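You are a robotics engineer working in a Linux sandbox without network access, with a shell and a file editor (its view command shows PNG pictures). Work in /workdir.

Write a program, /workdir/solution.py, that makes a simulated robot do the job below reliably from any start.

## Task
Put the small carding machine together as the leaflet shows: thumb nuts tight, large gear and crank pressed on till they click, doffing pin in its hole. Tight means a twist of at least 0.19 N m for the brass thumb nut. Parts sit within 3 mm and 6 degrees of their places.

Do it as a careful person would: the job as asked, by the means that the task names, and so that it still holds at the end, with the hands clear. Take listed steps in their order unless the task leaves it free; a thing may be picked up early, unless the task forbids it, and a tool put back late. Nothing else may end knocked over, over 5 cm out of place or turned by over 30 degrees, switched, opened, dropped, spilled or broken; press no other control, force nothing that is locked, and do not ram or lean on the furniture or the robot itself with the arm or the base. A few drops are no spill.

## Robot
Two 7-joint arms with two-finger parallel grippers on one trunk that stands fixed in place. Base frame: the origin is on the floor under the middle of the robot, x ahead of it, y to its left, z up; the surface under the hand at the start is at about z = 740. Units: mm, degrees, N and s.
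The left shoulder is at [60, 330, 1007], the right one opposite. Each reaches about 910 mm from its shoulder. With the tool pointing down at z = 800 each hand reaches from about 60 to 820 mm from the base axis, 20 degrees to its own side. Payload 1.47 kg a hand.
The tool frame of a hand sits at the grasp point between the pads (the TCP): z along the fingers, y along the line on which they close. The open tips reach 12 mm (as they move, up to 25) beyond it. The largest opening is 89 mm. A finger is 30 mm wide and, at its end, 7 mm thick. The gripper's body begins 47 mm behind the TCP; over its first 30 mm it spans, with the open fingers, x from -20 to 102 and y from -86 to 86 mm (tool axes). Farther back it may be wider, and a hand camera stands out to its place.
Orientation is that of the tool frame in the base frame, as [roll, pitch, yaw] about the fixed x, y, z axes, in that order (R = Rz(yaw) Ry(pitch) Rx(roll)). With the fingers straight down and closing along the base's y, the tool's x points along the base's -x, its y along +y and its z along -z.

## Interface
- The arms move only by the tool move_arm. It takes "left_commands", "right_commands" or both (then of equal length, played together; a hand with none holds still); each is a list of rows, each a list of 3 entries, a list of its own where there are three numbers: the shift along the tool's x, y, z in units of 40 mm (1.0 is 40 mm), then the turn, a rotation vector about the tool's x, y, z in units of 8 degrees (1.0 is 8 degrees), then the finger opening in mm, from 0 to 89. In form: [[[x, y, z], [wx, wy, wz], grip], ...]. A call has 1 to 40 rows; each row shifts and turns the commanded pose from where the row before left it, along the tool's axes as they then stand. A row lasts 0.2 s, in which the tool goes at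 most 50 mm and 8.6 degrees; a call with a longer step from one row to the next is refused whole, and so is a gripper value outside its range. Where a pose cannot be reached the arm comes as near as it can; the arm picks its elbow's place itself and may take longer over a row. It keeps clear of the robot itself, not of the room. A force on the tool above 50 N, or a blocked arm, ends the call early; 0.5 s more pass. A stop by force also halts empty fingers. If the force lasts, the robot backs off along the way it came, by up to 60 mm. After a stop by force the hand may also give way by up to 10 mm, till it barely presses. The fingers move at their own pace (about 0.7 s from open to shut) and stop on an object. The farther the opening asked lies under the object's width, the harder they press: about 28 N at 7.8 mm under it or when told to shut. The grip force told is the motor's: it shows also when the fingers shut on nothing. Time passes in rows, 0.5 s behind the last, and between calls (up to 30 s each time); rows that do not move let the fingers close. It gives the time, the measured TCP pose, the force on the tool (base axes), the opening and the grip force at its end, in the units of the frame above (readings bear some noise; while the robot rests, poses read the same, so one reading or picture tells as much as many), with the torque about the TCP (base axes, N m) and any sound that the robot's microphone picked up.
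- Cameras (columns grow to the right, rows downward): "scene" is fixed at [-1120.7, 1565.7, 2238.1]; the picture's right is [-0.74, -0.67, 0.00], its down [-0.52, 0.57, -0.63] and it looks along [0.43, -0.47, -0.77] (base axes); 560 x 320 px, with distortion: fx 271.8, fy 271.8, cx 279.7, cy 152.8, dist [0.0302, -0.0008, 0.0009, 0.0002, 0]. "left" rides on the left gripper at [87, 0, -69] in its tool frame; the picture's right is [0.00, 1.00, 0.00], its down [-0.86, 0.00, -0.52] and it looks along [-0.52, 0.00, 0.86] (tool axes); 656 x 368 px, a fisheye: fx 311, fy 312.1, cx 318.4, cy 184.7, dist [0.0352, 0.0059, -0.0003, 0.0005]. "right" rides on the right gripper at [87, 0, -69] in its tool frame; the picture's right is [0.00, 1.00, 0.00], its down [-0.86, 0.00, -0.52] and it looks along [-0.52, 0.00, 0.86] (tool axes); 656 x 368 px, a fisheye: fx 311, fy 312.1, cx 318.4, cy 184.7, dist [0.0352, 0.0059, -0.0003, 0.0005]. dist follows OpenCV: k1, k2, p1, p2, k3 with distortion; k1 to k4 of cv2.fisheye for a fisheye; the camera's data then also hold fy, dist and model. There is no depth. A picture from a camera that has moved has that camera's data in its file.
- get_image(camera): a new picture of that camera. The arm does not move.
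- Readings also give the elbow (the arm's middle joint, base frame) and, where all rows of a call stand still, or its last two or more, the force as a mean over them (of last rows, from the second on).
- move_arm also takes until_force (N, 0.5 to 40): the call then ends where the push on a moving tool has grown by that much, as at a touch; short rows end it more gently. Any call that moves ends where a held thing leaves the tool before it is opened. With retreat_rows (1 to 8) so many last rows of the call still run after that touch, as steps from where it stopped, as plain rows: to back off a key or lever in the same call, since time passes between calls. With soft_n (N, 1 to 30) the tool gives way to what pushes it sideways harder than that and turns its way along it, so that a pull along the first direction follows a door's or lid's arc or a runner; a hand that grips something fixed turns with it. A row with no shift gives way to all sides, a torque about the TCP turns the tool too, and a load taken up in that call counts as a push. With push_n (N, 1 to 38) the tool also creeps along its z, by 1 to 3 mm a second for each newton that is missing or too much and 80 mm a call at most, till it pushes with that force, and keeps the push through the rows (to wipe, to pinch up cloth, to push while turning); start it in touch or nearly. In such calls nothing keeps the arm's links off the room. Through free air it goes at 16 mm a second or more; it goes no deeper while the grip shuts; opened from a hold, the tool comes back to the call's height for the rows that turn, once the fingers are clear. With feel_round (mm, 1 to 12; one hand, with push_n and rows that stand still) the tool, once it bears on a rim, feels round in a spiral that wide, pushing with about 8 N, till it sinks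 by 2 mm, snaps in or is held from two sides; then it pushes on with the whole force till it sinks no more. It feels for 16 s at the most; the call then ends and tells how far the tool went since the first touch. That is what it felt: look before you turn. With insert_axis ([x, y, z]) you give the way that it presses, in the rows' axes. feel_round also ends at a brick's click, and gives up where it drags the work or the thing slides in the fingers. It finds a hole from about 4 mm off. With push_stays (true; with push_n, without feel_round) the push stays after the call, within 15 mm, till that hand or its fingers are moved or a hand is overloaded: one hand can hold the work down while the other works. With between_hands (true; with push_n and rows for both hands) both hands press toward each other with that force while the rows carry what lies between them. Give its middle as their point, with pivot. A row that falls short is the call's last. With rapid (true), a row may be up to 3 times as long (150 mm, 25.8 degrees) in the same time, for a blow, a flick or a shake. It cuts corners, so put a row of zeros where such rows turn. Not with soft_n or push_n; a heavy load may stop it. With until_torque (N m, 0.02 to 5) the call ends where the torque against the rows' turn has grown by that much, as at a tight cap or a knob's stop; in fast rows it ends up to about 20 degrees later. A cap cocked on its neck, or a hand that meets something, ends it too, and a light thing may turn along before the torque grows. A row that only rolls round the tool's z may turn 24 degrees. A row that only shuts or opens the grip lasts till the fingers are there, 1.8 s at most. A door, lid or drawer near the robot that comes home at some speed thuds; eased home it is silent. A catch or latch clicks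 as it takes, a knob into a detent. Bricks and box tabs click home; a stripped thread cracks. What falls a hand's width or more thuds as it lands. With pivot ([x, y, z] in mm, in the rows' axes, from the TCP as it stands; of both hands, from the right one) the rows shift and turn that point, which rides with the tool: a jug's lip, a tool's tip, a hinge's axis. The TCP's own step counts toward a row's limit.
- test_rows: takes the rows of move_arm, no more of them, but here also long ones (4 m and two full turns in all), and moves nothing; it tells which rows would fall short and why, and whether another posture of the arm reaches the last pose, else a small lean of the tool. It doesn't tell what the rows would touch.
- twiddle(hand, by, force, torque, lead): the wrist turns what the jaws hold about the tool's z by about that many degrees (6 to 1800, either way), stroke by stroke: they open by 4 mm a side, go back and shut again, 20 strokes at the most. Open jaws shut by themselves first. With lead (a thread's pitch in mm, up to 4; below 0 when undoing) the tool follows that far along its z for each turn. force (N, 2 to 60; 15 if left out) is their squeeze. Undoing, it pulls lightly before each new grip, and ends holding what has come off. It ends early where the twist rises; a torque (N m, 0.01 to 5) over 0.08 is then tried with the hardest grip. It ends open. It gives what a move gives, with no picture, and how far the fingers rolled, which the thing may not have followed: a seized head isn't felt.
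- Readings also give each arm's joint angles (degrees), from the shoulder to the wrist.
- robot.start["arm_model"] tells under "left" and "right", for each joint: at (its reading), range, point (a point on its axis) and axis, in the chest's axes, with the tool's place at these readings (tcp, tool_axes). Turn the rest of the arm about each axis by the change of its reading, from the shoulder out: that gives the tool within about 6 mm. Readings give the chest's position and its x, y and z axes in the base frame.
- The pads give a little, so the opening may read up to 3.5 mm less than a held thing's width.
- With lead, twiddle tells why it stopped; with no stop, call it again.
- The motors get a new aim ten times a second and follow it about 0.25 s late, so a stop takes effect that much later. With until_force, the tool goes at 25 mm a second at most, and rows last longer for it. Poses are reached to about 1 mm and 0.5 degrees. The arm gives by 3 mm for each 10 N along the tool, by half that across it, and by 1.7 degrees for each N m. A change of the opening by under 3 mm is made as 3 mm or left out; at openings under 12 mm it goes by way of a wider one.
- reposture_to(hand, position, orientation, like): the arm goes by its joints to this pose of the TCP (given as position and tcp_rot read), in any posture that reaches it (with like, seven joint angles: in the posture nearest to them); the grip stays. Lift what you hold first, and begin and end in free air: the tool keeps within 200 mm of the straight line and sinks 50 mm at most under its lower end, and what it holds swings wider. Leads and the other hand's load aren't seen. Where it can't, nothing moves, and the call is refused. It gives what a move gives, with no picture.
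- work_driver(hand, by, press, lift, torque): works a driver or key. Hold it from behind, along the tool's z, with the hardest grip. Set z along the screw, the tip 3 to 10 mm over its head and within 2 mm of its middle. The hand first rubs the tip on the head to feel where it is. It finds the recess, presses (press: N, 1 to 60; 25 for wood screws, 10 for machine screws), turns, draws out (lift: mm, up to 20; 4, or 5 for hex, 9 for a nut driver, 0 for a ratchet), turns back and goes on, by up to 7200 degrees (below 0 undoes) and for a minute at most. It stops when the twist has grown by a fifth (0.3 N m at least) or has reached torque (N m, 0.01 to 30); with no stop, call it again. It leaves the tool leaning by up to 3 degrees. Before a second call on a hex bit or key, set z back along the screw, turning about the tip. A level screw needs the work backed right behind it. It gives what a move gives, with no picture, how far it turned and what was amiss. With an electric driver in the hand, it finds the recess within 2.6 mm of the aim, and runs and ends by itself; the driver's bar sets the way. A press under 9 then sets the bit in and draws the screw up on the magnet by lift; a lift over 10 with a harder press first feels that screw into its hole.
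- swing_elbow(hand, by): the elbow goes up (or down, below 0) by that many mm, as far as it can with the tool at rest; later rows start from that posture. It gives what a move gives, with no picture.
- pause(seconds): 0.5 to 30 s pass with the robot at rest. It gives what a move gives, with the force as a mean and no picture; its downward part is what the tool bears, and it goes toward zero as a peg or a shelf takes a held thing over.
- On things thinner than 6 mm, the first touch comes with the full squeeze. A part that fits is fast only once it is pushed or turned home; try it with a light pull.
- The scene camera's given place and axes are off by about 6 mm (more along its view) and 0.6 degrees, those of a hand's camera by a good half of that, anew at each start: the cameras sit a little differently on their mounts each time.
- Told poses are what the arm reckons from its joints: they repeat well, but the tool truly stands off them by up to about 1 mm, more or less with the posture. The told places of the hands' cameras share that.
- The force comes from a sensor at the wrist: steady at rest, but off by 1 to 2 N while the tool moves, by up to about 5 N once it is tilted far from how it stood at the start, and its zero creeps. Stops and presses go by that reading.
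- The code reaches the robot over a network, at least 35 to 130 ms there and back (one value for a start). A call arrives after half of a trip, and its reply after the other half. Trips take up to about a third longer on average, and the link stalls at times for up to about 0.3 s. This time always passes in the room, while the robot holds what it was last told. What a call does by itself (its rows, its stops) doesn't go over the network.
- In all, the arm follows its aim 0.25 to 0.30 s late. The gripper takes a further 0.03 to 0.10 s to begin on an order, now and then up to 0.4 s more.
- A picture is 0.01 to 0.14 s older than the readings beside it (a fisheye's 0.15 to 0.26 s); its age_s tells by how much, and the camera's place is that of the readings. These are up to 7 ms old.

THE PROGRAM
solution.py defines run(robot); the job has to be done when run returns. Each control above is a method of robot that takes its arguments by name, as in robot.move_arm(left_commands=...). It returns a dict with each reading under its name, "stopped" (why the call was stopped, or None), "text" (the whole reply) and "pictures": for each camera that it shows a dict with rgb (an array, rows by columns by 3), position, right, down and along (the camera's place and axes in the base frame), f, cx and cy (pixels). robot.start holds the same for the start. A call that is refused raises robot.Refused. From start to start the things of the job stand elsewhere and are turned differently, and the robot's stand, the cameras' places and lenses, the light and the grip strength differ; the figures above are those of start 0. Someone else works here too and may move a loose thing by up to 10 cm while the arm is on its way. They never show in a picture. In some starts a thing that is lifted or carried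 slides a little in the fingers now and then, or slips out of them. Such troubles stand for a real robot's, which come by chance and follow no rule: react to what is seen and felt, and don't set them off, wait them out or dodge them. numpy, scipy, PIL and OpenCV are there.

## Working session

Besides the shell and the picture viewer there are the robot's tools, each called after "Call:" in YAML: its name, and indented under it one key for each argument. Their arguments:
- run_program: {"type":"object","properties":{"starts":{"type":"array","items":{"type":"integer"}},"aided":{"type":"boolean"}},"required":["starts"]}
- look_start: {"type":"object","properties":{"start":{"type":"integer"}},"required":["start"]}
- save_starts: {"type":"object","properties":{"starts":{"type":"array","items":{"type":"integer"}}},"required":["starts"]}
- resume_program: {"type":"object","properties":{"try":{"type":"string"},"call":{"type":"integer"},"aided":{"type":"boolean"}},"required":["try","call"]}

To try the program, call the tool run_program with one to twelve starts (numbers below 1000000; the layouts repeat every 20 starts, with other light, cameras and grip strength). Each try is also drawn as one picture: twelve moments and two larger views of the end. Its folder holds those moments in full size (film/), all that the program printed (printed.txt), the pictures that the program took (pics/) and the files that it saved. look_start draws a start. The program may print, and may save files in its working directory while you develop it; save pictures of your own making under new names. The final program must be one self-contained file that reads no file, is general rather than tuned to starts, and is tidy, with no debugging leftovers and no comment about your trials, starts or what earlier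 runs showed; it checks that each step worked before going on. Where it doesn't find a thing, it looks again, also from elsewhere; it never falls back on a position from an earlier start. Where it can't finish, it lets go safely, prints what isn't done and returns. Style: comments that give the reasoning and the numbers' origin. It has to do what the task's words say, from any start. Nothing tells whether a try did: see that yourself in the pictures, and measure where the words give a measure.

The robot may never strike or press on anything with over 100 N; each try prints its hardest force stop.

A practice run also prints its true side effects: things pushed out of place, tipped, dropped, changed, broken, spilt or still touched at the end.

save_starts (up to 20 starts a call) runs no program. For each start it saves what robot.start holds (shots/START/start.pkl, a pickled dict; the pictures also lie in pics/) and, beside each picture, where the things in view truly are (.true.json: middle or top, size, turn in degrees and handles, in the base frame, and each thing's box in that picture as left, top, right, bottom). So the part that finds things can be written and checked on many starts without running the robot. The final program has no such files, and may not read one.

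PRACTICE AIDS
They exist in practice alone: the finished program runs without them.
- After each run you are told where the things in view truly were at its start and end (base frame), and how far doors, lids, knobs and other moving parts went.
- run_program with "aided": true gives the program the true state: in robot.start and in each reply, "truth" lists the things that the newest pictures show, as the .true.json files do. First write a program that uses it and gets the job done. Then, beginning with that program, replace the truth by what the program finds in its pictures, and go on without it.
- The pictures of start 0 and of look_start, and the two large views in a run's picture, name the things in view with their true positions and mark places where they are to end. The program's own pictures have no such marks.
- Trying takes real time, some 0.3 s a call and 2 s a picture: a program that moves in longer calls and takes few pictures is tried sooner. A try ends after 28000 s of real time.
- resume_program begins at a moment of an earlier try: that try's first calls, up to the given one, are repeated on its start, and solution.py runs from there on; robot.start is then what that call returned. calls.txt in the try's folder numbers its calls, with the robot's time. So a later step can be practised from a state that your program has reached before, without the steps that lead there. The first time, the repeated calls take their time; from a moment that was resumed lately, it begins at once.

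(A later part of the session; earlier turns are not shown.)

```bash
cd /workdir && cat src/60_bench.py
```

```text
# ----------------------------------------------------------------------------
# The bench: what stands where, and planning round it. Costs are in points; one
# point is about as bad as tilting a grasp by 15 degrees.
# ----------------------------------------------------------------------------

STANDOFF = 45  # from here a grasp is approached with the force watched
HOVER = 25  # a part is looked at this far before it can touch its seat
TRAVEL_ROOM = 15
SAG = 0.13  # of a held thing's length: 7 degrees
STEEPEST = 72  # degrees of the tool from upright; beyond, the hand meets the table
JOINT_LIMITS = np.array([165, 108, 180, 176, 165, 165, 166])  # 5 to 10 degrees inside the arm's ranges
JOINT_EASE = np.array([120, 80, 180, 150, 80, 125, 100])  # beyond these the arm starts to swing its elbow

CELL = 2.5  # of the table's plan
REGRASP_COST = 5
FRAME_LIFT = 24  # over the trays' rims, which are 12.5 high
FRAME_PLAY = 2.5  # degrees by which it may end up off the turn that was planned
FRAME_SPARE = 18  # by which the jaws are wider than the frame's bars as they near them
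FOOTPRINT = np.array([(x, y, 0) for x in np.linspace(-160, 160, 33) for y in np.linspace(-70, 70, 15)
                      if abs(x) == 160 or abs(y) == 70])  # the frame's outline

Move = collections.namedtuple("Move", "arm grasp opening goal")


def cheapest(options, further):
    """Of (cost, option) pairs, the option that is cheapest with its further cost added, and that total."""
    best, least = None, NEVER
    for cost, option in sorted(options, key=lambda pair: pair[0]):
        if cost >= least:
            break
        cost += further(option)
        if cost < least:
            best, least = option, cost
    return best, least


def tightness(room):
    return NEVER if room < 0.5 else 0.7 * max(0, 5 - room)


def smooth(postures):
    """A jump in a joint's angle from one posture to the next would be a pass through its stop."""
    return np.abs(np.diff(postures.joints, axis=0)).max(initial=0) < 180


def overturns(arm, A, B):
    """Whether the forearm's roll has its stop between two poses, so that the wrist has to flip over on the way."""
    return np.abs(arm.posture(A).joints[..., 4] - arm.posture(B).joints[..., 4]) > 180


def twist_cost(arm, grasp, A, B):
    """The cost of carrying the drum from A to B. The pads' friction holds two thirds of its moment about
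    the closing line, so the hand should neither pass through upright nor turn more than it must."""
    lever = unit(inverse(grasp.T)[:3, 3])
    share = max(abs(np.cross(lever, T[2, :3])[1]) for T in arm.path(A, B, 200, 15))
    return NEVER if overturns(arm, A, B) else 60 * max(share - 0.66, 0) + gap(A, B)[1] / 45


def release_width(grasp):
    """Clear of the part, and not under the 12 mm that the jaws can go to directly."""
    return max(grasp.width + 6, 12)


def layings(kind, rest, choice):
    """Those of a choice of grasps with which a thing can be laid in a rest. The hand stays as upright as
    the thing's lean allows, and where a finger would touch the table first, the thing falls the last bit."""
    found = []
    for grasp in choice:
        held = grasp.T if grasp.square is None else grasp.square
        options = rest @ np.array(kind.twins) @ held
        T = options[np.argmin(tilt_of(options).round())]
        on_rim = not kind.period and rest is not kind.flat_rests[0]
        lean = np.clip(tilt_of(T) - 30, 0, 0 if on_rim else kind.lean)
        T = pose(T[:3, 3], turn(unit(np.cross(T[:3, 2], -Z)), lean)[:3, :3] @ T[:3, :3]) if lean else T
        if tilt_of(T) < STEEPEST:
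            lowest = apply(T @ inverse(held), kind.shape.skin)[:, 2].min()
            fall = max(lowest + 2 - apply(T, hand_shape(round(release_width(grasp))).corners)[:, 2].min(), 0)
            if fall < 14:
                found.append(grasp._replace(cost=grasp.cost + tilt_of(T) / 30 + lean / 15 + fall / 4,
                                            final=False, put=inverse(rest) @ moved(T, (fall - lowest) * Z)))
    return found


@functools.cache
def usual_layings(kind, number):
    return layings(kind, kind.flat_rests[number], GRASPS[kind.name])


class Bench:
    def __init__(self, robot):
        self.robot, self.arms = robot, [Arm(robot, "left"), Arm(robot, "right")]
        self.things, self.trays, self.frame, self.room = [], [], None, None
        self.frame_known_to = None  # the arm that has looked at it since it last moved
        self.tried = []  # (arm, tool pose) of the grasps that have been tried in this step
        self.phantoms = []  # things that were seen in this step, but proved not to be there

    def others(self, *left_out):
        return [thing for thing in self.things if thing not in left_out]

    def loose(self, name):
        return [thing for thing in self.things if thing.kind.name == name and thing.seat is None]

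    def move_frame(self, T):
        self.frame.T = T
        for thing in self.things:
            if thing.seat is not None:
                thing.T = T @ thing.seat

    def allows(self, arm, posture, lax=0):
        """Whether an arm can take a posture, or each of an array of them. Plans keep well inside its limits, so
        that the moves can be lax about them. Wrist and elbow stand out by about 60 and 120 mm, the other arm's
        shoulder by 200. With the wrist nearly straight, the arm may flip it over."""
        joints, elbow, wrist, reach = posture
        limits = JOINT_LIMITS + np.array([(0,) * 7, (3, 5, 0, 2, 3, 5, 6), (NEVER,) * 7])[lax]
        return ((reach > 165) & (reach < UPPER_ARM + FOREARM - (3 if lax else 7))
                & (np.abs(joints) < limits).all(-1) & (joints[..., 5] > (16, 11, 0)[lax])
                & (np.linalg.norm(wrist - arm.shoulder * (1, -1, 1), axis=-1) > (260 if lax else 290))
                & ((self.room.space(wrist) > 70) & (elbow[..., 1] > self.room.low[1] + 145) | bool(lax)))

    def strain(self, arm, T):
        """The cost of the arm's posture at a pose, or at an array of them."""
        joints, _, _, reach = posture = arm.posture(T)
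        across = np.maximum(-arm.outward * T[..., 1, 3] - 80, 0)  # into the other arm's half of the table
        cost = np.maximum(np.abs(joints) - JOINT_EASE, 0).sum(-1) + np.maximum(reach - 600, 0) + across
        return np.where(self.allows(arm, posture), cost / 20, NEVER)

    def space(self, shape, T, obstacles, enough):
        corners = apply(T, shape.corners if len(shape.boxes) else shape.skin[::7])
        room = min(enough, corners[:, 2].min() - TABLE, self.room.space(corners).min() - 8)
        return room if room < -3 else clearance(shape, T, obstacles, room)

    def hand_room(self, arm, T, opening, obstacles, enough=5):
        hands = [Thing(hand_shape(89), other.T) for other in self.arms if other is not arm]
        room = self.space(hand_shape(round(opening)), T, obstacles + hands, enough)
        for thing in obstacles if abs(room) < 3 else []:
            if np.linalg.norm(thing.middle - T[:3, 3]) < thing.shape.radius + 60:
                room = min(room, thing.shape.distance(apply(inverse(thing.T) @ T, fingertips(round(opening)))).min())
        return room

    def travel_room(self, arm, T):
        """The room for the hand, with what it holds, at T. A held thing may sag, and the hand nods on its way."""
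        obstacles = self.others(arm.held)
        room = min(self.hand_room(arm, T, width, obstacles, TRAVEL_ROOM)
                   for width in {round(arm.width), round(arm.width if arm.held else arm.grip)})
        if not arm.held:
            return room
        sag = SAG * np.linalg.norm(apply(arm.hold, arm.held.shape.corners), axis=1).max()
        return min(room, self.space(arm.held.shape, T @ arm.hold, obstacles, TRAVEL_ROOM + sag) - sag)

    def route(self, arm, goal):
        """Waypoints to the goal, and whether the way is tight. It goes straight if there is room, else over
        the top, and no higher than needed, as what slips should not fall far. The last 70 mm of a descent
        are straight down. From under an overhang, the hand gets out along its fingers or away from the frame;
        from beside a wall, toward the frame."""
        def raised(T, z):
            inward = unit((arm.shoulder - T[:3, 3]) * (1, 1, 0))
            poses = [moved(T, Z * (z - T[2, 3]) + back * inward) for back in (0, 30, 60, 100, -40, -80, -130, 160, 240)]
            return next((P for P in poses if self.strain(arm, P) < NEVER), poses[0])

        def fits(T, tight):
            """Away from its ends, a free way gains its full room."""
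            away = [np.linalg.norm((T - end)[:2, 3]) + gap(T, end)[1] for end in (arm.T, goal)]
            needed = min(*rooms, -1 if min(away) < 20 else NEVER) if tight else (rooms + 0.2 * np.array(away)).min()
            return self.travel_room(arm, T) >= min(needed, TRAVEL_ROOM - 1)

        def escapes(T):
            across, away = self.frame.T[:3, 1], (T - self.frame.T)[:3, 3] * (1, 1, 0)
            return (T, T @ shift(0, 0, -70), moved(T, 50 * across * np.sign(away @ across)),
                    moved(T, 70 * (Z - unit(away))))

        rooms = np.array([self.travel_room(arm, T) - 1.5 for T in (arm.T, goal)])
        for tight, *ends in itertools.product((False, True), escapes(arm.T), escapes(goal)):
            low, high = min(ends[0][2, 3], ends[1][2, 3] + 70), max(T[2, 3] for T in ends)
            for z in [*np.arange(low, high - 15, 50), *high + np.array([0, 30, 60, 100, 150, 210, 280])]:
                via = [ends[0], *[raised(T, z) for T in ends if T[2, 3] < z - 3], ends[1]]
                via = [T for T in via if T is not arm.T and T is not goal]
                poses = [T for A, B in zip([arm.T, *via], [*via, goal]) for T in arm.path(A, B, 15, 8)]
                postures = arm.posture(np.array(poses))
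                if (self.allows(arm, postures, 1 + tight).all() and smooth(postures)
                        and all(fits(T, tight) for T in poses)):
                    return [*via, goal], tight
        raise Trouble(f"no way for the {arm.side} arm")

    def viewpoint(self, arm, point, yaw, height, thing=None, eyes=()):
        """A pose with the tool about so high over a point and the camera looking at it along yaw. If a thing
        is to be seen there, it should be in view, and from another side than from the eyes so far."""
        def blindness(T):
            if thing is None:
                return 0
            camera = T @ arm.mount
            points = apply(thing.T, thing.shape.skin[::1 + len(thing.shape.skin) // 30])
            x, y, z = apply(inverse(camera), points).T
            seen = (np.abs(x) < z) & (np.abs(y) < 0.55 * z)
            for other in Thing(hand_shape(round(arm.grip), whole=False), T), *self.others(thing, *self.trays):
                seen &= ~other.shape.hides(apply(inverse(other.T), points), apply(inverse(other.T), camera[:3, 3]))
            return 12 * (1 - seen.mean()) + sum(max(80 - np.linalg.norm(camera[:3, 3] - eye), 0) / 8 for eye in eyes)

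        inward = unit((arm.shoulder - point) * (1, 1, 0))
        options = [(up / 40 + abs(back) / 30 + abs(turned) / 15,
                    down(*point + back * inward + Z * (height + up), yaw + turned))
                   for up in (0, 30, 60, 100, 150) for back in (0, 40, 80, 130, 200, -40, -80)
                   for turned in (0, -20, 20, -45, 45, -70, 70, -100, 100)]
        T, _ = cheapest(options, lambda T: self.strain(arm, T) + (
            blindness(T) if self.travel_room(arm, T) >= TRAVEL_ROOM else NEVER))
        if T is None:
            raise Trouble(f"the {arm.side} arm finds no place to look from")
        return T

    def plan(self, thing, choice, goals, way, lead, leeway=0):
        """The cheapest move that takes a thing by one of a choice of grasps to one of the goals, which it
        nears by lead from the direction way; and its cost."""
        arms, obstacles = self.arms, self.others(thing)
        choice = [grasp for grasp in choice if tilt_of(thing.T @ grasp.T) < STEEPEST]
        if not choice or not goals:
            return None, NEVER
        picks = thing.T @ np.array([grasp.T for grasp in choice])
        puts = np.array(goals)[:, None] @ np.array([grasp.put for grasp in choice])
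        costs = np.array([grasp.cost for grasp in choice]) + (
            tilt_of(picks) + tilt_of(puts) - tilt_of(puts).min(0)) / 30
        costs = np.array([
            costs + self.bad_luck(arm, picks)
            + np.maximum(self.strain(arm, picks), self.strain(arm, picks @ shift(0, 0, -STANDOFF)))
            + np.maximum(self.strain(arm, puts), self.strain(arm, moved(puts, way * (lead + HOVER)))) for arm in arms])

        known = {}

        def room_cost(arm, opening, poses):
            """Round things have many grasps that come to the same poses of the hand, so these are remembered."""
            key = arm, opening, (np.round(poses, 2) + 0).tobytes()
            if key not in known:
                costs = (tightness(self.hand_room(arm, T, opening, obstacles) + leeway) for T in poses)
                known[key] = NEVER if (first := next(costs)) == NEVER else max(first, *costs)
            return known[key]

        @functools.cache
        def pick_cost(arm, k):
            """The cost of the room round a grasp, and the best opening: 6 mm a side to spare, or else 3."""
            options = [(NEVER, 0)]
            for opening, cost in (choice[k].width + 12, 0), (choice[k].width + 6, 1):
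                if clearance(hand_shape(round(opening)), picks[k], [thing], 1) > 0.5:
                    poses = [picks[k] @ shift(0, 0, -back) for back in (0, 20, STANDOFF)]
                    options.append((cost + room_cost(arm, opening, poses), opening))
            return min(options)

        def further(option):
            a, g, k = option
            T, cost = puts[g, k], pick_cost(arms[a], k)[0]
            if thing.shape is DRUM and cost < NEVER:
                cost += twist_cost(arms[a], choice[k], picks[k], T)
            return cost if cost == NEVER else cost + room_cost(
                arms[a], release_width(choice[k]), [T, moved(T, way * lead / 2), T @ shift(0, 0, -20)])

        best, cost = cheapest(zip(costs[costs < NEVER], np.argwhere(costs < NEVER)), further)
        if best is None:
            return None, NEVER
        a, g, k = best
        return Move(arms[a], choice[k], pick_cost(arms[a], k)[1], goals[g]), cost

    def bad_luck(self, arm, picks):
        """The cost of grasps that are much like ones that have not got the step done."""
        return sum(4 * ((np.linalg.norm((picks - T)[:, :3, 3], axis=1) < 8)
                        & (np.abs((picks * T)[:, :3, :3].sum(1)) > 0.94).all(1)) for who, T in self.tried if who is arm)

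    def plan_direct(self, thing, seat):
        """The move that takes a thing to its seat in one grasp, and its cost."""
        F = self.frame.T
        goals = [F @ pose(seat.way * seat.stop) @ seat.T @ twin for twin in thing.kind.twins]
        choice = [grasp._replace(put=grasp.T) for grasp in GRASPS[seat.name] if grasp.final]
        return self.plan(thing, choice, goals, F[:3, :3] @ seat.way, seat.lead - seat.stop)

    def plan_next(self, thing, seat, stages=2):
        """The next move that gets a thing nearer to its seat, and the cost of all the way there. Where it
        can't well be taken straight there, it is laid on a free place first: the usual way up if that can
        be done, else any way from which it can."""
        best, least = self.plan_direct(thing, seat)
        usual = angle_between(thing.T[2, :3], thing.kind.flat_rests[0][2, :3]) < 10
        for number, rest in enumerate(thing.kind.flat_rests[:None if stages > 1 else stages]):
            if least < (REGRASP_COST + 3 if number == 0 else NEVER):
                break
            goals = self.free_places(thing, rest)
            for _ in range(6):
                move, cost = self.plan(thing, usual_layings(thing.kind, number), goals, Z, 10)
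                if move is None or cost + REGRASP_COST >= least:
                    break
                origin, thing.T = thing.T, move.goal
                cost += REGRASP_COST + self.plan_next(thing, seat, int(stages > 1 and (number > 0 or not usual)))[1]
                thing.T = origin
                if cost < least:
                    best, least = move, cost
                goals = [T for T in goals if np.greater(thing.kind.deviation(T, move.goal), (10, 40)).any()]
        return best, least

    def plan_rescue(self, thing):
        """Where the usual grasps lead nowhere, any pinch will do to bring the thing into the open: best the
        usual way up, at worst as it lies. The hand's shape is on the safe side, so at a pinch it may seem to
        touch by 2 mm."""
        kind, (tools, widths, costs) = thing.kind, pinches(thing)
        costs[self.buried(tools, widths.round() + 6, self.others(thing))] = NEVER
        left = np.flatnonzero(costs < NEVER)
        costs[left] += np.minimum(*(self.strain(arm, tools[left]) + self.bad_luck(arm, tools[left])
                                    for arm in self.arms))
        rooms = {}
        for k in np.argsort(costs)[:min(np.isfinite(costs).sum(), 4000)]:
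            hand = hand_shape(round(widths[k] + 6))
            room = self.space(hand, tools[k], self.others(thing), 1)
            if room > -2 and clearance(hand, tools[k], [thing], 1) > 0.5:
                rooms[k] = room
            if len(rooms) == 600:
                break
        for leeway, rest in itertools.product((0, 2.5), [*kind.flat_rests, kind.grounded(pose(axes=thing.T[:3, :3]))]):
            choice = [Grasp(inverse(thing.T) @ tools[k], widths[k], costs[k], False, give=0.45)
                      for k in rooms if rooms[k] + leeway > 0.5][:100]
            goals = [T for T in self.free_places(thing, rest) if kind.deviation(T, thing.T)[0] > 40]
            move, _ = self.plan(thing, layings(kind, rest, choice), goals, Z, 10, leeway)
            if move:
                return move
        return None

    def plan_drag(self, thing):
        """Where no pinch fits round a thing, the fingertips can still press on it and draw it along, till a part
        of it lies in the open. Gives the arm, its pose on the thing and the shift."""
        def steps(by):
            return np.linspace(0, 1, int(np.linalg.norm(by) / 10) + 2)[:0:-1, None] * by

        def thing_room(by):
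            return clearance(thing.shape, moved(thing.T, by + 3 * Z), others, 1)

        def crowding(by):
            points = apply(moved(thing.T, by), thing.shape.skin[::5])
            return (max(80 - np.percentile(tall(points), 80), 0) / 4 + max(15 - low(points).min(), 0) / 3
                    + max(40 - self.room.inset(points).min(), 0) + np.linalg.norm(by) / 50)

        def further(option):
            arm, T, by = option
            cost = self.strain(arm, moved(T, by))
            free = cost < NEVER and all(self.hand_room(arm, moved(T, step), 0, others, 1) > 0 for step in steps(by))
            return cost if free else NEVER

        others, yaw = self.others(thing), heading(self.frame.T[:3, 0])
        low, tall = (self.distances(thing.middle[2] - TABLE + above, others) for above in (0, 35))
        shifts = [far * turn(Z, yaw + turned)[:3, 0] for turned in range(0, 360, 15) for far in (25, 50, 80, 120, 170)]
        wedged = min(thing_room(0 * Z), 0) - 1
        shifts = [(crowding(by), by) for by in shifts if all(thing_room(step) > wedged for step in steps(by))]
        tools, costs = presses(thing, yaw)
        costs[self.buried(tools, 0 * costs, others)] = NEVER
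        best, _ = cheapest([
            (cost + extra, (arm, T, by)) for arm in self.arms
            for T, cost in zip(tools, costs + self.strain(arm, tools) + self.bad_luck(arm, tools))
            if cost < NEVER and self.hand_room(arm, moved(T, 2 * Z), 0, self.things, 1) > 0.9
            for extra, by in shifts], further)
        if best is None:
            raise Trouble(f"no way was found to grip the {thing.kind.name}")
        return best

    def relief(self, obstacles):
        """How high things stand in the cells of a plan, and a function that gives the cells of points."""
        low = self.room.low - 300
        tops = np.full(np.int32((self.room.high + 300 - low) / CELL), TABLE)

        def cells(points):
            index = np.clip(np.int32((points[..., :2] - low) / CELL), 0, np.array(tops.shape) - 1)
            return index[..., 0], index[..., 1]

        for thing in obstacles:
            points = apply(thing.T, thing.shape.skin)
            np.maximum.at(tops, cells(points), points[:, 2])
        return tops, cells

    def buried(self, tools, openings, obstacles):
        """A quick way to sort out most of many poses: whether a corner of the hand would lie under the relief."""
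        tops, cells = self.relief(obstacles)
        tops, under = ndimage.grey_erosion(ndimage.grey_closing(tops, 3), 3), np.zeros(len(tools), bool)
        for opening in set(openings):
            corners = apply_each(tools[openings == opening], hand_shape(int(opening)).corners)
            under[openings == opening] = (corners[..., 2] < tops[cells(corners)] - 2).any(1)
        return under

    def distances(self, above, obstacles):
        """A function that tells how far points lie, in plan, from whatever stands higher than above."""
        tops, cells = self.relief(obstacles)
        away = cv2.distanceTransform(np.uint8(tops <= TABLE + above), cv2.DIST_L2, 5) * CELL
        return lambda points: away[cells(points)]

    def free_places(self, thing, rest):
        """Poses of a thing on free spots of the table: the nearest to it, and the nearest to the frame.
        The hand's knuckles stand out by 70 mm, so spots that are as far from tall things come first; and
        what is let go may roll, so do those well within the table's edges."""
        if thing.shape is BRUSH and rest[2, 2] > 0.5:  # it topples on its bristles, so it is laid across the rails
            return [self.frame.T @ shift(-62, 0, RAIL_TOP - 13) @ twin for twin in thing.kind.twins]
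        away, tall = (self.distances(above, self.others(thing)) for above in (0, 40))
        grid = plan_grid(self.room.low, (740, self.room.high[1]), 20, TABLE).reshape(-1, 3)
        grid = grid[(away(grid) > 36) & (self.room.inset(grid) > 55) & (self.room.space(grid) > 110)]
        centred = moved(rest, -apply(rest, thing.shape.middle) * (1, 1, 0))
        turned = np.array([turn(Z, yaw) @ centred for yaw in range(0, 360, 30)])
        points = apply_each(turned, thing.shape.skin[::1 + len(thing.shape.skin) // 60]) + grid[:, None, None]
        fits = ((away(points) > 18) & (self.room.inset(points) > 25) & (self.room.space(points) > 25)).all(-1)
        spots = []
        for centre in thing.middle, self.frame.middle:
            wanted = len(spots) + 4
            for k in np.argsort(np.linalg.norm(grid - centre, axis=1) + 8 * np.maximum(75 - tall(grid), 0)
                                + 4 * np.maximum(120 - self.room.inset(grid), 0)):
                if len(spots) < wanted and fits[k].any() and all(np.linalg.norm(grid[k] - grid[j]) > 70 for j in spots):
                    spots.append(k)
        return [moved(T, grid[k]) for k in spots for T in turned[fits[k]]]

    def frame_place(self):
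        """Where the frame is best built on: gear side toward the right arm, all studs in easy reach,
        best of the left one, and room on both sides for the hands. At a pinch, a finger's width of it may
        stand out over the table's edge."""
        right = self.arms[1]
        places = np.array([self.frame.T] + [
            standing(self.room.low[0] + x, y, TABLE, yaw)
            for x in range(150, 300, 10) for y in range(-120, 150, 10) for yaw in np.arange(-5, 15, 2.5)])
        low, tall = (self.distances(above, self.others(self.frame)) for above in (0, 25))
        outline = apply_each(places, FOOTPRINT)
        room, inset = np.minimum(low(outline), self.room.space(outline) - 25).min(1), self.room.inset(outline).min(1)
        beside = apply_each(places, np.array([(x, y, 0) for x in range(-80, 121, 20) for y in (-150, -110, 95)]))
        costs = np.where((room > 12) & (inset > -15), np.maximum(35 - np.minimum(room, inset + 10), 0) / 10, NEVER)
        costs += np.maximum(-inset, 0) / 4 + np.maximum(35 - tall(beside).min(1), 0) / 10
        costs += np.linalg.norm((places - self.frame.T)[:, :3, 3], axis=1) / 200 + (np.arange(len(places)) > 0)
        for x, y in itertools.product(STUDS_X, SIDES):
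            by_left, by_right = (self.strain(arm, places @ down(x, y, 160, 150 * arm.outward)) for arm in self.arms)
            costs += np.minimum(np.minimum(by_left, by_right + 4), 40)
        for seat in SEATS:
            if seat.way[1]:
                costs += np.minimum(self.strain(right, places @ seat.T @ GRASPS[seat.name][0].T), 20) / 4
            elif seat.name == "drum":
                holds, extras = map(np.array, zip(*[(grasp.T, grasp.cost) for grasp in GRASPS["drum"] if grasp.final]))
                for drum, play in itertools.product(self.loose("drum"), (-FRAME_PLAY, FRAME_PLAY)):
                    picks, puts = drum.T @ holds, (places @ turn(Z, play) @ seat.T)[:, None] @ holds
                    carries = extras + self.strain(right, picks) + self.strain(right, puts)
                    costs += np.minimum(np.where(overturns(right, picks, puts), NEVER, carries).min(1), 30) / 2
        return places[np.argmin(costs)]

    def frame_paths(self, goal):
        """Ways for the frame to its goal, lifted over the trays' rims and turning either way round, each
        with its cost. The turn goes on evenly, and dynamic programming finds the shifts that keep it
        clearest of things."""
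        cell, half = 10, 32
        tall = self.distances(FRAME_LIFT - 6, self.others(self.frame))
        start, yaw = self.frame.T[:3, 3], heading(self.frame.T[:3, 0])
        grid = plan_grid(start - cell * half, start + cell * (half + 0.5), cell, TABLE + FRAME_LIFT)
        stride = 0.05 * np.hypot(*np.mgrid[-1:2, -1:2])

        @functools.cache
        def crowding(yaw):
            points = grid[:, :, None] + apply(turn(Z, yaw), FOOTPRINT)
            room = np.minimum.reduce([tall(points), self.room.space(points) - 10, self.room.inset(points) + 50]).min(-1)
            return (np.maximum(35 - room, 0) / 15) ** 2 + 10 * np.maximum(5 - room, 0)

        short = wrap(heading(goal[:3, 0]) - yaw)
        for angle in [short] + [short - 360 * np.sign(short)] * int(abs(short) > 60):
            yaws = yaw + np.r_[np.zeros(12), np.linspace(0, angle, int(abs(angle) / 4) + 2), np.full(25, angle)]
            totals = [np.full(grid.shape[:2], 1e6)]
            totals[0][half, half] = 0
            for value in yaws[1:]:
                totals.append(ndimage.grey_erosion(totals[-1], structure=-stride) + crowding(value))
            cells = [np.clip(np.int32(np.round((goal[:2, 3] - start[:2]) / cell)) + half, 0, 2 * half)]
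            for total in totals[-2::-1]:
                i, j = cells[-1]
                around = np.pad(total, 1, constant_values=1e6)[i:i + 3, j:j + 3] + stride
                cells.append(cells[-1] + np.unravel_index(np.argmin(around), (3, 3)) - 1)
            states = np.array([(*grid[tuple(c)], value) for c, value in zip(cells[::-1], yaws)])
            states = states[np.r_[True, np.diff(states, axis=0).any(1)]]
            states[1:-1] = (states[:-2] + states[1:-1] + states[2:]) / 3
            yield np.array([standing(*state) for state in states]), totals[-1][tuple(cells[0])]

    def plan_carry(self, goal):
        """The frame's path to its goal, and a grasp for each hand. Where the arms would cross on the
        way, the path ends early on a free spot, from which the frame is taken anew."""
        def strain(arm, tools):
            if not smooth(arm.posture(tools)):
                return NEVER
            return self.strain(arm, np.r_[tools, moved(tools[[0, -1]], 60 * Z)]).max()

        def further(option):
            path, pair = option
            left, right = (arm.limbs(path @ grasp.T) for arm, grasp in zip(self.arms, pair))
            apart = np.linalg.norm(left[:, None] - right, axis=-1).min() - 117  # the limbs' thickness
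            cost = tightness(apart / 10) + sum(strain(arm, path @ grasp.T) for arm, grasp in zip(self.arms, pair))
            hands = [Thing(hand_shape(round(grasp.width + FRAME_SPARE)), grasp.T) for grasp in pair]
            return cost if cost == NEVER else cost + sum(
                tightness(min(self.space(hand.shape, F @ hand.T, self.others(self.frame), 10) - 5
                              for F in (self.frame.T, *path[::3], moved(path[-1], -FRAME_LIFT * Z)))) for hand in hands)

        low, paths = self.distances(0, self.others(self.frame)), []
        for path, cost in self.frame_paths(goal):
            outlines = apply_each(path, FOOTPRINT)
            free = np.minimum(low(outlines), self.room.inset(outlines) + 10).min(1) > 8
            paths += [(cost + len(path) / 30, path)] + [
                (cost + 40 + gap(path[k], goal)[1] / 10, path[:k + 1])
                for k in range(len(path) // 4, len(path) - 1) if free[k]]
        best, _ = cheapest([(cost, (path, pair)) for cost, path in paths if cost < 100
                            for pair in FRAME_GRASPS + [pair[::-1] for pair in FRAME_GRASPS]], further)
        if best is None:
            raise Trouble("no way was found to turn the frame")
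        return best
```

```bash
cd /workdir && cat src/65_looking.py src/35_search.py
```

```text
# ----------------------------------------------------------------------------
# Looking: the survey, and closer looks at single things.
# ----------------------------------------------------------------------------

# Views of the left hand, as (x, y, yaw); the right one's are their mirror images. They look from all
# sides, which a camera's calibration needs. Those of a tray are from its middle.
OVERVIEW, OVERVIEW_Z = [(380, 250, 45), (480, 130, 90), (620, 240, 180), (480, 330, 270), (380, 300, 315)], 1130
TRAY_VIEWS = [(-30, 40, 270), (50, 0, 180), (-30, -70, 90), (-70, -20, 40)]
WIDE_HEIGHT, CLOSE_HEIGHT = 210, 70  # of the tool over what is looked at: all of the frame, or one part
TABLE_CORNERS = np.array([(150, -900), (1000, 900)])
GEAR_TRAY = {"drum", "roller", "small gear", "large gear", "crank"}  # packed in the right tray
LIKELY = 0.75  # the share of a kind's sure worth from which a thing is taken to be there


class Inspector(Bench):
    def visit(self, arm, goal, by_feel=False):
        goals, tight = self.route(arm, goal)
        if by_feel or tight:
            arm.travel(goals, 0.5, until_force=9)
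        else:
            heavy = arm.held and arm.load > 2  # near the limit of the pads' friction
            arm.travel(goals, 0.6 if heavy else 1)

    def park(self, arm):
        """High up over its own side, where the other arm can pass below."""
        spot = down(300, 380 * arm.outward, 1250, 180)
        if gap(arm.T, spot)[0] > 10:
            self.visit(arm, spot)

    def engage(self, arm):
        self.park(self.arms[self.arms[0] is arm])

    def view(self, arm, *where):
        self.visit(arm, self.viewpoint(arm, *where))
        return arm.look()

    def views(self, arm, point, height, turns, thing=None):
        """Pictures of a point, with the hand turned by so much from its easiest yaw; the nearest first."""
        easy, pictures = arm.easy_yaw(point), []
        for angle in turns[::-1 if wrap(heading(-arm.T[:3, 0]) - easy) > 0 else 1]:
            pictures.append(self.view(arm, point, easy + angle, height, thing, [picture.eye for picture in pictures]))
        return pictures

    def overview(self, arm):
        pictures = []
        for x, y, yaw in OVERVIEW:
            arm.reposture(down(x, y * arm.outward, OVERVIEW_Z, yaw * arm.outward))
            arm.rest()
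            pictures.append(arm.look())
        arm.reposture(down(360, 330 * arm.outward, OVERVIEW_Z, 180))
        arm.tint = table_tint(pictures)
        for picture in pictures:
            picture.tint = arm.tint
        return pictures

    def survey(self):
        """Find the trays, the frame and the room, calibrate the cameras on them, and find the parts."""
        for arm in self.arms:
            arm.reposture(down(400, 300 * arm.outward, OVERVIEW_Z, 180))
        shots = {arm: self.overview(arm) for arm in self.arms}
        overview = sum(shots.values(), [])
        trays = sorted(Search(KINDS["tray"], overview, *TABLE_CORNERS, []).usual(2), key=lambda tray: -tray.T[1, 3])
        if len(trays) < 2:
            raise Trouble("the trays were not found")
        for arm, tray in zip(self.arms, trays):
            arm.mount = calibrate(shots[arm], [tray], [], 1)
        frames = Search(KINDS["frame"], overview, *TABLE_CORNERS, trays).usual(1)
        if not frames:
            raise Trouble("the frame was not found")
        self.frame, self.trays, self.things = frames[0], trays, frames + trays
        self.room = Room(overview, self.things)
        for arm, tray in zip(self.arms, trays):
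            self.engage(arm)
            shots[arm] += [self.view(arm, self.frame.T[:3, 3], 270 * arm.outward, 270)] + self.tray_views(arm, tray)
            for searches in 1, 0:
                arm.mount = calibrate(shots[arm], [tray, self.frame], self.things, searches)
            self.frame_known_to = arm
        self.find_parts(shots)

    def tray_views(self, arm, tray):
        return [self.view(arm, tray.T[:3, 3] + (x, y * arm.outward, 0), yaw * arm.outward, WIDE_HEIGHT)
                for x, y, yaw in TRAY_VIEWS]

    def search(self, kind, pictures, low, high, thing=None):
        return Search(kind, pictures, low, high, self.others(thing), self.room, self.phantoms)

    def find_parts(self, shots):
        """Find all loose parts anew in each arm's pictures: round the tray they were packed in, else anywhere."""
        self.things = [thing for thing in self.things if thing.seat is not None or thing in (self.frame, *self.trays)]
        for everywhere in False, True:
            for name, kind in KINDS.items():
                count = kind.count - sum(thing.kind is kind for thing in self.things)
                if count:
                    side = name in GEAR_TRAY
                    pictures, middle = shots[self.arms[side]], self.trays[side].T[:2, 3]
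                    where = (sum(shots.values(), []), self.room.low, self.room.high) if everywhere else (
                        pictures, middle - 260, middle + 260)
                    self.things += [thing for thing in self.search(kind, *where).usual(count)
                                    if thing.worth > LIKELY * kind.sure]

    def survey_again(self, kind):
        """Look everywhere once more, for want of a thing of this kind."""
        shots = {}
        for arm, tray in zip(self.arms, self.trays):
            self.engage(arm)
            self.visit(arm, down(400, 300 * arm.outward, OVERVIEW_Z, 180))
            shots[arm] = (self.overview(arm) + self.views(arm, self.frame.T[:3, 3], WIDE_HEIGHT, (-85, 85))
                          + self.tray_views(arm, tray))
        self.fit_frame(self.arms[1], shots[self.arms[1]])
        self.find_parts(shots)
        if not self.loose(kind.name):
            found = self.search(kind, sum(shots.values(), []), self.room.low, self.room.high).fallen()
            self.things += [thing for thing in found if thing.worth > LIKELY * kind.sure]
        for thing in self.loose(kind.name):
            thing.upset = True

    def fit_frame(self, arm, pictures):
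        """Fit the frame where it was; else search it round there, and at last allow for its lying on
        something. What is built in hides part of it, and so tells its two ends apart. Tells whether it was found."""
        def fit_from(T, slack):
            self.move_frame(T)
            for _ in range(2):
                self.move_frame(fit(FRAME, frame.T, pictures, np.array(slack), others=others))
            return worth(frame.kind, frame.T, pictures, others), frame.T

        frame, others, before, flat = self.frame, self.others(self.frame), self.frame.T, (5, 5, 0, 0, 0, 2)
        best = fit_from(before, flat)
        search = Search(frame.kind, pictures, before[:2, 3] - 150, before[:2, 3] + 150, self.trays)
        guessed = search.candidates(np.eye(4), [0])
        for _ in range(30):
            if best[0] < frame.kind.sure + 0.04 and (guess := next(guessed, None)):
                best = max(best, fit_from(guess.T, flat), key=lambda pair: pair[0])
        frame.worth, T = best if best[0] > frame.kind.sure else fit_from(best[1], (5, 5, 6, 2, 2, 2))
        found = frame.worth > frame.kind.sure
        self.move_frame(T if found else before)
        self.frame_known_to = arm if found else None
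        return found

    def sight_frame(self, arm):
        """The arms' told poses differ by up to 2 mm, so each finds the frame for itself. Opposite
        views cancel what error is left in the camera's place."""
        if self.frame_known_to is not arm:
            self.engage(arm)
            pictures = self.views(arm, self.frame.T[:3, 3], WIDE_HEIGHT, (-85, 85))
            if not self.fit_frame(arm, pictures) and not self.fit_frame(
                    arm, pictures + self.views(arm, self.frame.T[:3, 3], 330, (-110, 0, 110))):
                raise Trouble("the frame was not found")

    def refit(self, thing, pictures, around=0):
        """Fit a loose thing where it was; if that is in doubt, search it so far round there. Tells
        whether it was found."""
        def plain():
            return any(best.worth > kind.sure and angle_between(best.T[2, :3], kind.rests[0][2, :3]) < 15
                       for best in found)

        kind, others, middle = thing.kind, self.others(thing), thing.middle[:2]
        T = settle(kind, thing.T, pictures, others)
        found = [Thing(kind.shape, T, kind, worth(kind, T, pictures, others))]
        if around:
            search = self.search(kind, pictures, middle - around, middle + around, thing)
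            found = list(filter(search.possible, found))
            if not plain():
                found = search.usual(1, found)
            if thing.upset or not plain():
                found = search.fallen(found)
        if not found or found[0].worth < LIKELY * kind.sure:
            return False
        thing.T, thing.worth = kind.levelled(found[0].T), found[0].worth
        return True

    def look_round(self, arm, thing):
        """Seek a thing that has been moved or has fallen; tells whether it was found."""
        self.sight_frame(arm)
        thing.upset = True
        pictures = self.views(arm, thing.middle * (1, 1, 0) + TABLE * Z, WIDE_HEIGHT, (-100, 0, 100))
        return self.refit(thing, pictures, 170)

    def examine(self, arm, thing):
        """Close pictures that show a thing where it is now known to lie; none if it is gone."""
        for _ in range(2):
            middle = thing.middle
            height = CLOSE_HEIGHT + thing.top - middle[2] + 0.3 * thing.shape.radius
            pictures = self.views(arm, middle, height, (-35, 35), thing)
            if self.refit(thing, pictures, 30):
                return pictures
            if not self.look_round(arm, thing):
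                break
        return None
# ----------------------------------------------------------------------------
# Searching for things: their paint in a plan view gives guesses, their edges decide.
# ----------------------------------------------------------------------------

CHANCE = 0.3  # the share of edge points that a wrong pose finds borne out in a busy picture
FALL_FLOORS = (3, 28, 53, 82, 100, 125)  # where what falls may stay: table or tray, bars, pan, walls, rails, drum


def bare_table(pictures, grid):
    """From 0 to 1, whether some picture shows the table's green at each point of the grid."""
    return np.minimum(sum(p.shows_of(grid) * p.sample(p.project(grid), p.looks_like(GREEN)) for p in pictures), 1)


def stencil(shape, T, cell, blur):
    """Weights for a plan view, about the shape's middle: plus on its outline from above, minus on a
    band round it that starts beyond the view's blur."""
    half = int((shape.radius + 2 * blur + 6) / cell) + 1
    grid = plan_grid((-half * cell,) * 2, ((half + 0.5) * cell,) * 2, cell, -500) + apply(T, shape.middle)
    covered = shape.hides(apply(inverse(T), grid.reshape(-1, 3)), apply(inverse(T), 1e6 * Z)).reshape(grid.shape[:2])
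    away = cv2.distanceTransform(np.uint8(~covered), cv2.DIST_L2, 3) * cell
    band = (away > blur) & (away < 2 * blur + 2 + cell)
    return np.float32(covered / covered.sum() - band / band.sum())


def best_views(pictures, point, others, count):
    """The pictures that show a point from nearest."""
    seeing = [p for p in pictures if p.inside(p.project(point), 15) and p.shows(point[None], others)[0]]
    return sorted(seeing, key=lambda p: np.linalg.norm(p.eye - point))[:count]


def paint_share(kind, T, pictures, others=()):
    """How much of what the thing would show of its painted part has that paint."""
    found = [np.zeros(1)]
    for picture in pictures:
        points = apply(T, kind.painted.skin[::1 + len(kind.painted.skin) // 300])
        points = points[picture.shows(points, [Thing(kind.shape, T), *others])]
        if len(points):
            found.append(picture.sample(picture.project(points)[None], picture.looks_like(kind.paint))[0])
    return np.concatenate(found).mean()


def worth(kind, T, pictures, others, within=1):
    """How well the pictures bear out this pose, by its edges and its paint. A small part in full view
    shows about 100 edge points; a glimpse of a few may match by chance."""
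    edges = agreement(kind.shape, T, pictures, others, within, least=min(45 * len(pictures), 100))
    if kind.telling:
        edges = 0.7 * edges + 0.3 * agreement(kind.telling, T, pictures, [*others, Thing(kind.painted, T)], within)
    return edges * (0.5 + 0.5 * paint_share(kind, T, pictures, others)) if kind.paint else edges


def settle(kind, T, pictures, others, roughness=1):
    """Fit a thing from a rough guess: paint tells least along a thing's length, and a turn may
    move its ends by some 6 mm. Trays and the frame stand flat on the table."""
    size = kind.shape.high - kind.shape.low
    turns = np.minimum(np.degrees(12 / np.sqrt(size @ size - size ** 2)), 15)
    slack = np.r_[3 + 0.06 * size, turns] if kind.paint else np.r_[5, 5, 0, 0, 0, turns[2]]
    pivot = T @ pose(kind.shape.middle)
    found = fit(kind.shape, T, pictures, slack * roughness, pivot, others)
    # Views from one side leave the depth loose. A fit that has sunk into the table or a tray went astray.
    trays = [other for other in others if other.shape is TRAY]
    if min(apply(found, kind.shape.skin)[:, 2].min() - TABLE, clearance(kind.shape, found, trays, 0)) < -2:
        return max(found, fit(kind.shape, T, pictures, slack / 4, pivot, others),
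                   key=lambda T: worth(kind, T, pictures, others) - 0.1 * (T is found))
    return found


def fitted(kind, T, pictures, others, roughness=1):
    """A thing fitted from a guess. What one picture alone shows may be any other thing at another depth."""
    views = best_views(pictures, apply(T, kind.shape.middle), (), 4 if kind.paint else 6)
    T = settle(kind, T, views, others, roughness)
    return Thing(kind.shape, T, kind, worth(kind, T, views, others) * min(1, 0.3 + 0.35 * len(views)))


def overlaps(thing, other):
    """Heights are what a fit tells least well, so a thing may seem to sink further into a tray. A stud, a
    shaft or a post may be in one of its holes."""
    if np.linalg.norm(thing.middle - other.middle) > thing.shape.radius + other.shape.radius:
        return False
    points = apply(inverse(thing.T) @ other.T, other.shape.skin)
    points = points[((points > thing.shape.low) & (points < thing.shape.high)).all(1)]
    for x, y, radius, _ in thing.shape.holes:
        points = points[np.hypot(points[:, 0] - x, points[:, 1] - y) > radius + 1.5]
    return (thing.shape.distance(points).min(initial=0) < (-5 if other.shape is TRAY else -3)
            or np.mean(other.shape.distance(apply(inverse(other.T) @ thing.T, thing.shape.skin[::5])) < 1) > 0.45)


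def supported(thing, others):
    """Whether a thing bears on something to all sides of its middle. Chocks, which have no shapes here,
    hold a part less than 9 mm up."""
    points = apply(thing.T, thing.shape.skin[::1 + len(thing.shape.skin) // 600])
    gaps = np.min([points[:, 2] - TABLE] + [
        other.shape.distance(apply(inverse(other.T), points)) for other in others
        if np.linalg.norm(thing.middle - other.middle) < thing.shape.radius + other.shape.radius + 9], 0)
    sides = np.array([turn(Z, yaw)[:3, 0] for yaw in range(0, 360, 20)])
    return ((points[gaps < 9] - thing.middle) @ sides.T).min(0, initial=NEVER).max() < 0.25 * thing.shape.radius


class Search:
    """A search for things of a kind between the corners low and high, among the others. The floor has
    the rails' colour and the leaflet that of pan and brush, so once the room is known, it keeps to the open
    table. Phantoms are earlier finds that a closer look or the fingers did not bear out."""

    def __init__(self, kind, pictures, low, high, others, room=None, phantoms=()):
        self.kind, self.low, self.high, self.others, self.room = kind, low, high, others, room
        self.pictures = [picture.confined(room) for picture in pictures]
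        self.phantoms = [phantom.T for phantom in phantoms if phantom.kind is kind]

    def plan_view(self, grid):
        """For each point of a grid, how well the pictures agree that there is the kind's paint. What lies
        higher or lower falls on other points in each picture, so the geometric mean thins it out;
        one added vote against does the same for points that few pictures show."""
        total, count = np.full(grid.shape[:2], np.log(0.1)), np.ones(grid.shape[:2])
        for picture in self.pictures:
            seen = picture.shows_of(grid, self.others) * self.room.is_open(picture.behind(grid))
            total += seen * np.log(0.1 + picture.sample(picture.project(grid), picture.looks_like(self.kind.paint)))
            count += seen
        view = np.exp(total / count) - 0.1
        for other in self.others:
            view[other.shape.distance(apply(inverse(other.T), grid.reshape(-1, 3))).reshape(view.shape) < 2] = 0
        return view

    def guesses(self, rest, floors):
        """Likely poses of a thing that lies in this way at one of these heights, the best first."""
        kind, found = self.kind, []
        cell = np.clip(kind.painted.radius / 25, 2, 5)
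        weights = stencil(kind.painted, rest, cell, 3 if kind.paint else 12)
        heights = apply(rest, kind.painted.skin)[:, 2] * bool(kind.paint)
        around = (kind.period or 1) if abs(rest[2, 2]) > 0.99 else 360
        for floor in TABLE + np.array(floors):
            # Upper faces are lit and show the paint best.
            grid = plan_grid(self.low, self.high, cell, floor + 0.75 * heights.max() + 0.25 * heights.min())
            view = np.float32(self.plan_view(grid) if kind.paint else 1 - bare_table(self.pictures, grid))
            # Steps of yaw that move the thing's ends by 8 mm leave less than the edge fit can make up.
            for yaw in np.linspace(0, around, int(np.radians(around) * kind.shape.radius / 8) + 1, endpoint=False):
                spin = cv2.getRotationMatrix2D((len(weights) // 2,) * 2, yaw, 1)
                score = cv2.filter2D(view, -1, cv2.warpAffine(weights, spin, weights.shape),
                                     borderType=cv2.BORDER_REPLICATE)
                peaks = (score == cv2.dilate(score, np.ones((9, 9)))) & (score > max(0.02, 0.2 * score.max()))
                found += [(value, x, y, floor, yaw) for value, (x, y, _) in zip(score[peaks], grid[peaks])]
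        centred = moved(rest, -apply(rest, kind.painted.middle) * (1, 1, 0))
        return (standing(*guess[1:]) @ centred for guess in sorted(found, reverse=True))

    def candidates(self, rest, floors):
        """Things fitted from the best guesses, as far as these differ."""
        kind, tried = self.kind, []
        for T in self.guesses(rest, floors):
            if not any(np.less(kind.deviation(T, U), (10, np.degrees(13 / kind.shape.radius))).all() for U in tried):
                tried.append(T)
                yield fitted(kind, T, self.pictures, self.others)

    def possible(self, thing):
        """Whether a thing can be where it seems: borne up, and in no other thing, but for loose ones so small
        that it would have pushed them aside. A post or pin that stands upright without a hole has to show plainly."""
        if self.room and not self.room.is_open(thing.middle) or any(
                np.less(self.kind.deviation(thing.T, T), (12, 30)).all() for T in self.phantoms):
            return False
        if thing.shape in (POST, PIN) and abs(thing.T[2, 2]) > 0.98 and thing.worth < self.kind.sure and clearance(
                thing.shape, thing.T, [other for other in self.others if other.shape in (RACK, RAIL)]) > 2:
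            return False
        return supported(thing, self.others) and not any(
            overlaps(thing, other) for other in self.others
            if other.seat is not None or other.shape.radius > 0.5 * thing.shape.radius)

    def usual(self, count, known=()):
        """So many things in their usual rests, as far as there are any: those that the pictures bear out
        best and that don't lie in each other. The known ones compete too."""
        def preference(thing):
            # A plain underside matches the outline as well as the top does, so it has to win clearly.
            return thing.worth * (1.15 if angle_between(thing.T[2, :3], kind.rests[0][2, :3]) < 60 else 1)

        kind, pool, found = self.kind, list(known), list(known)
        for rest in kind.rests:
            for tries, new in enumerate(itertools.islice(self.candidates(rest, kind.floors), 28 + 4 * count)):
                if self.possible(new):
                    pool.append(new)
                found = []
                for thing in sorted(pool, key=preference, reverse=True):
                    if len(found) < count and all(np.linalg.norm((thing.middle - other.middle)[:2]) > 12
                                                  and not overlaps(thing, other) for other in found):
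                        found.append(thing)
                if tries > 2 + count and len(found) == count and all(thing.worth > kind.sure for thing in found):
                    return found
        return found

    def fallen(self, known=()):
        """A list of the likeliest thing, if any, where it may lie in any way and on anything. Here the count
        of edge points that are borne out beyond chance decides, as a pose with few edges in view easily gets
        a good share. The guesses are rough, so the best fits are improved on."""
        @functools.cache
        def evidence(thing):
            views = best_views(self.pictures, thing.middle, (), 4)
            return ((matches(thing.shape, thing.T, views, self.others) - CHANCE).sum()
                    * (0.5 + paint_share(self.kind, thing.T, views, self.others)))

        pool = [thing for rest in self.kind.attitudes
                for thing in itertools.islice(self.candidates(rest, FALL_FLOORS), 6)]
        for roughness in 2, 1, 2, 1:
            pool.sort(key=evidence)
            best = {*pool[-8:], *itertools.islice(filter(self.possible, pool[::-1]), 6)}
            pool += [fitted(self.kind, thing.T, self.pictures, self.others, roughness) for thing in pool if thing in best]
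        return sorted(filter(self.possible, [*known, *pool]), key=evidence)[-1:]
```

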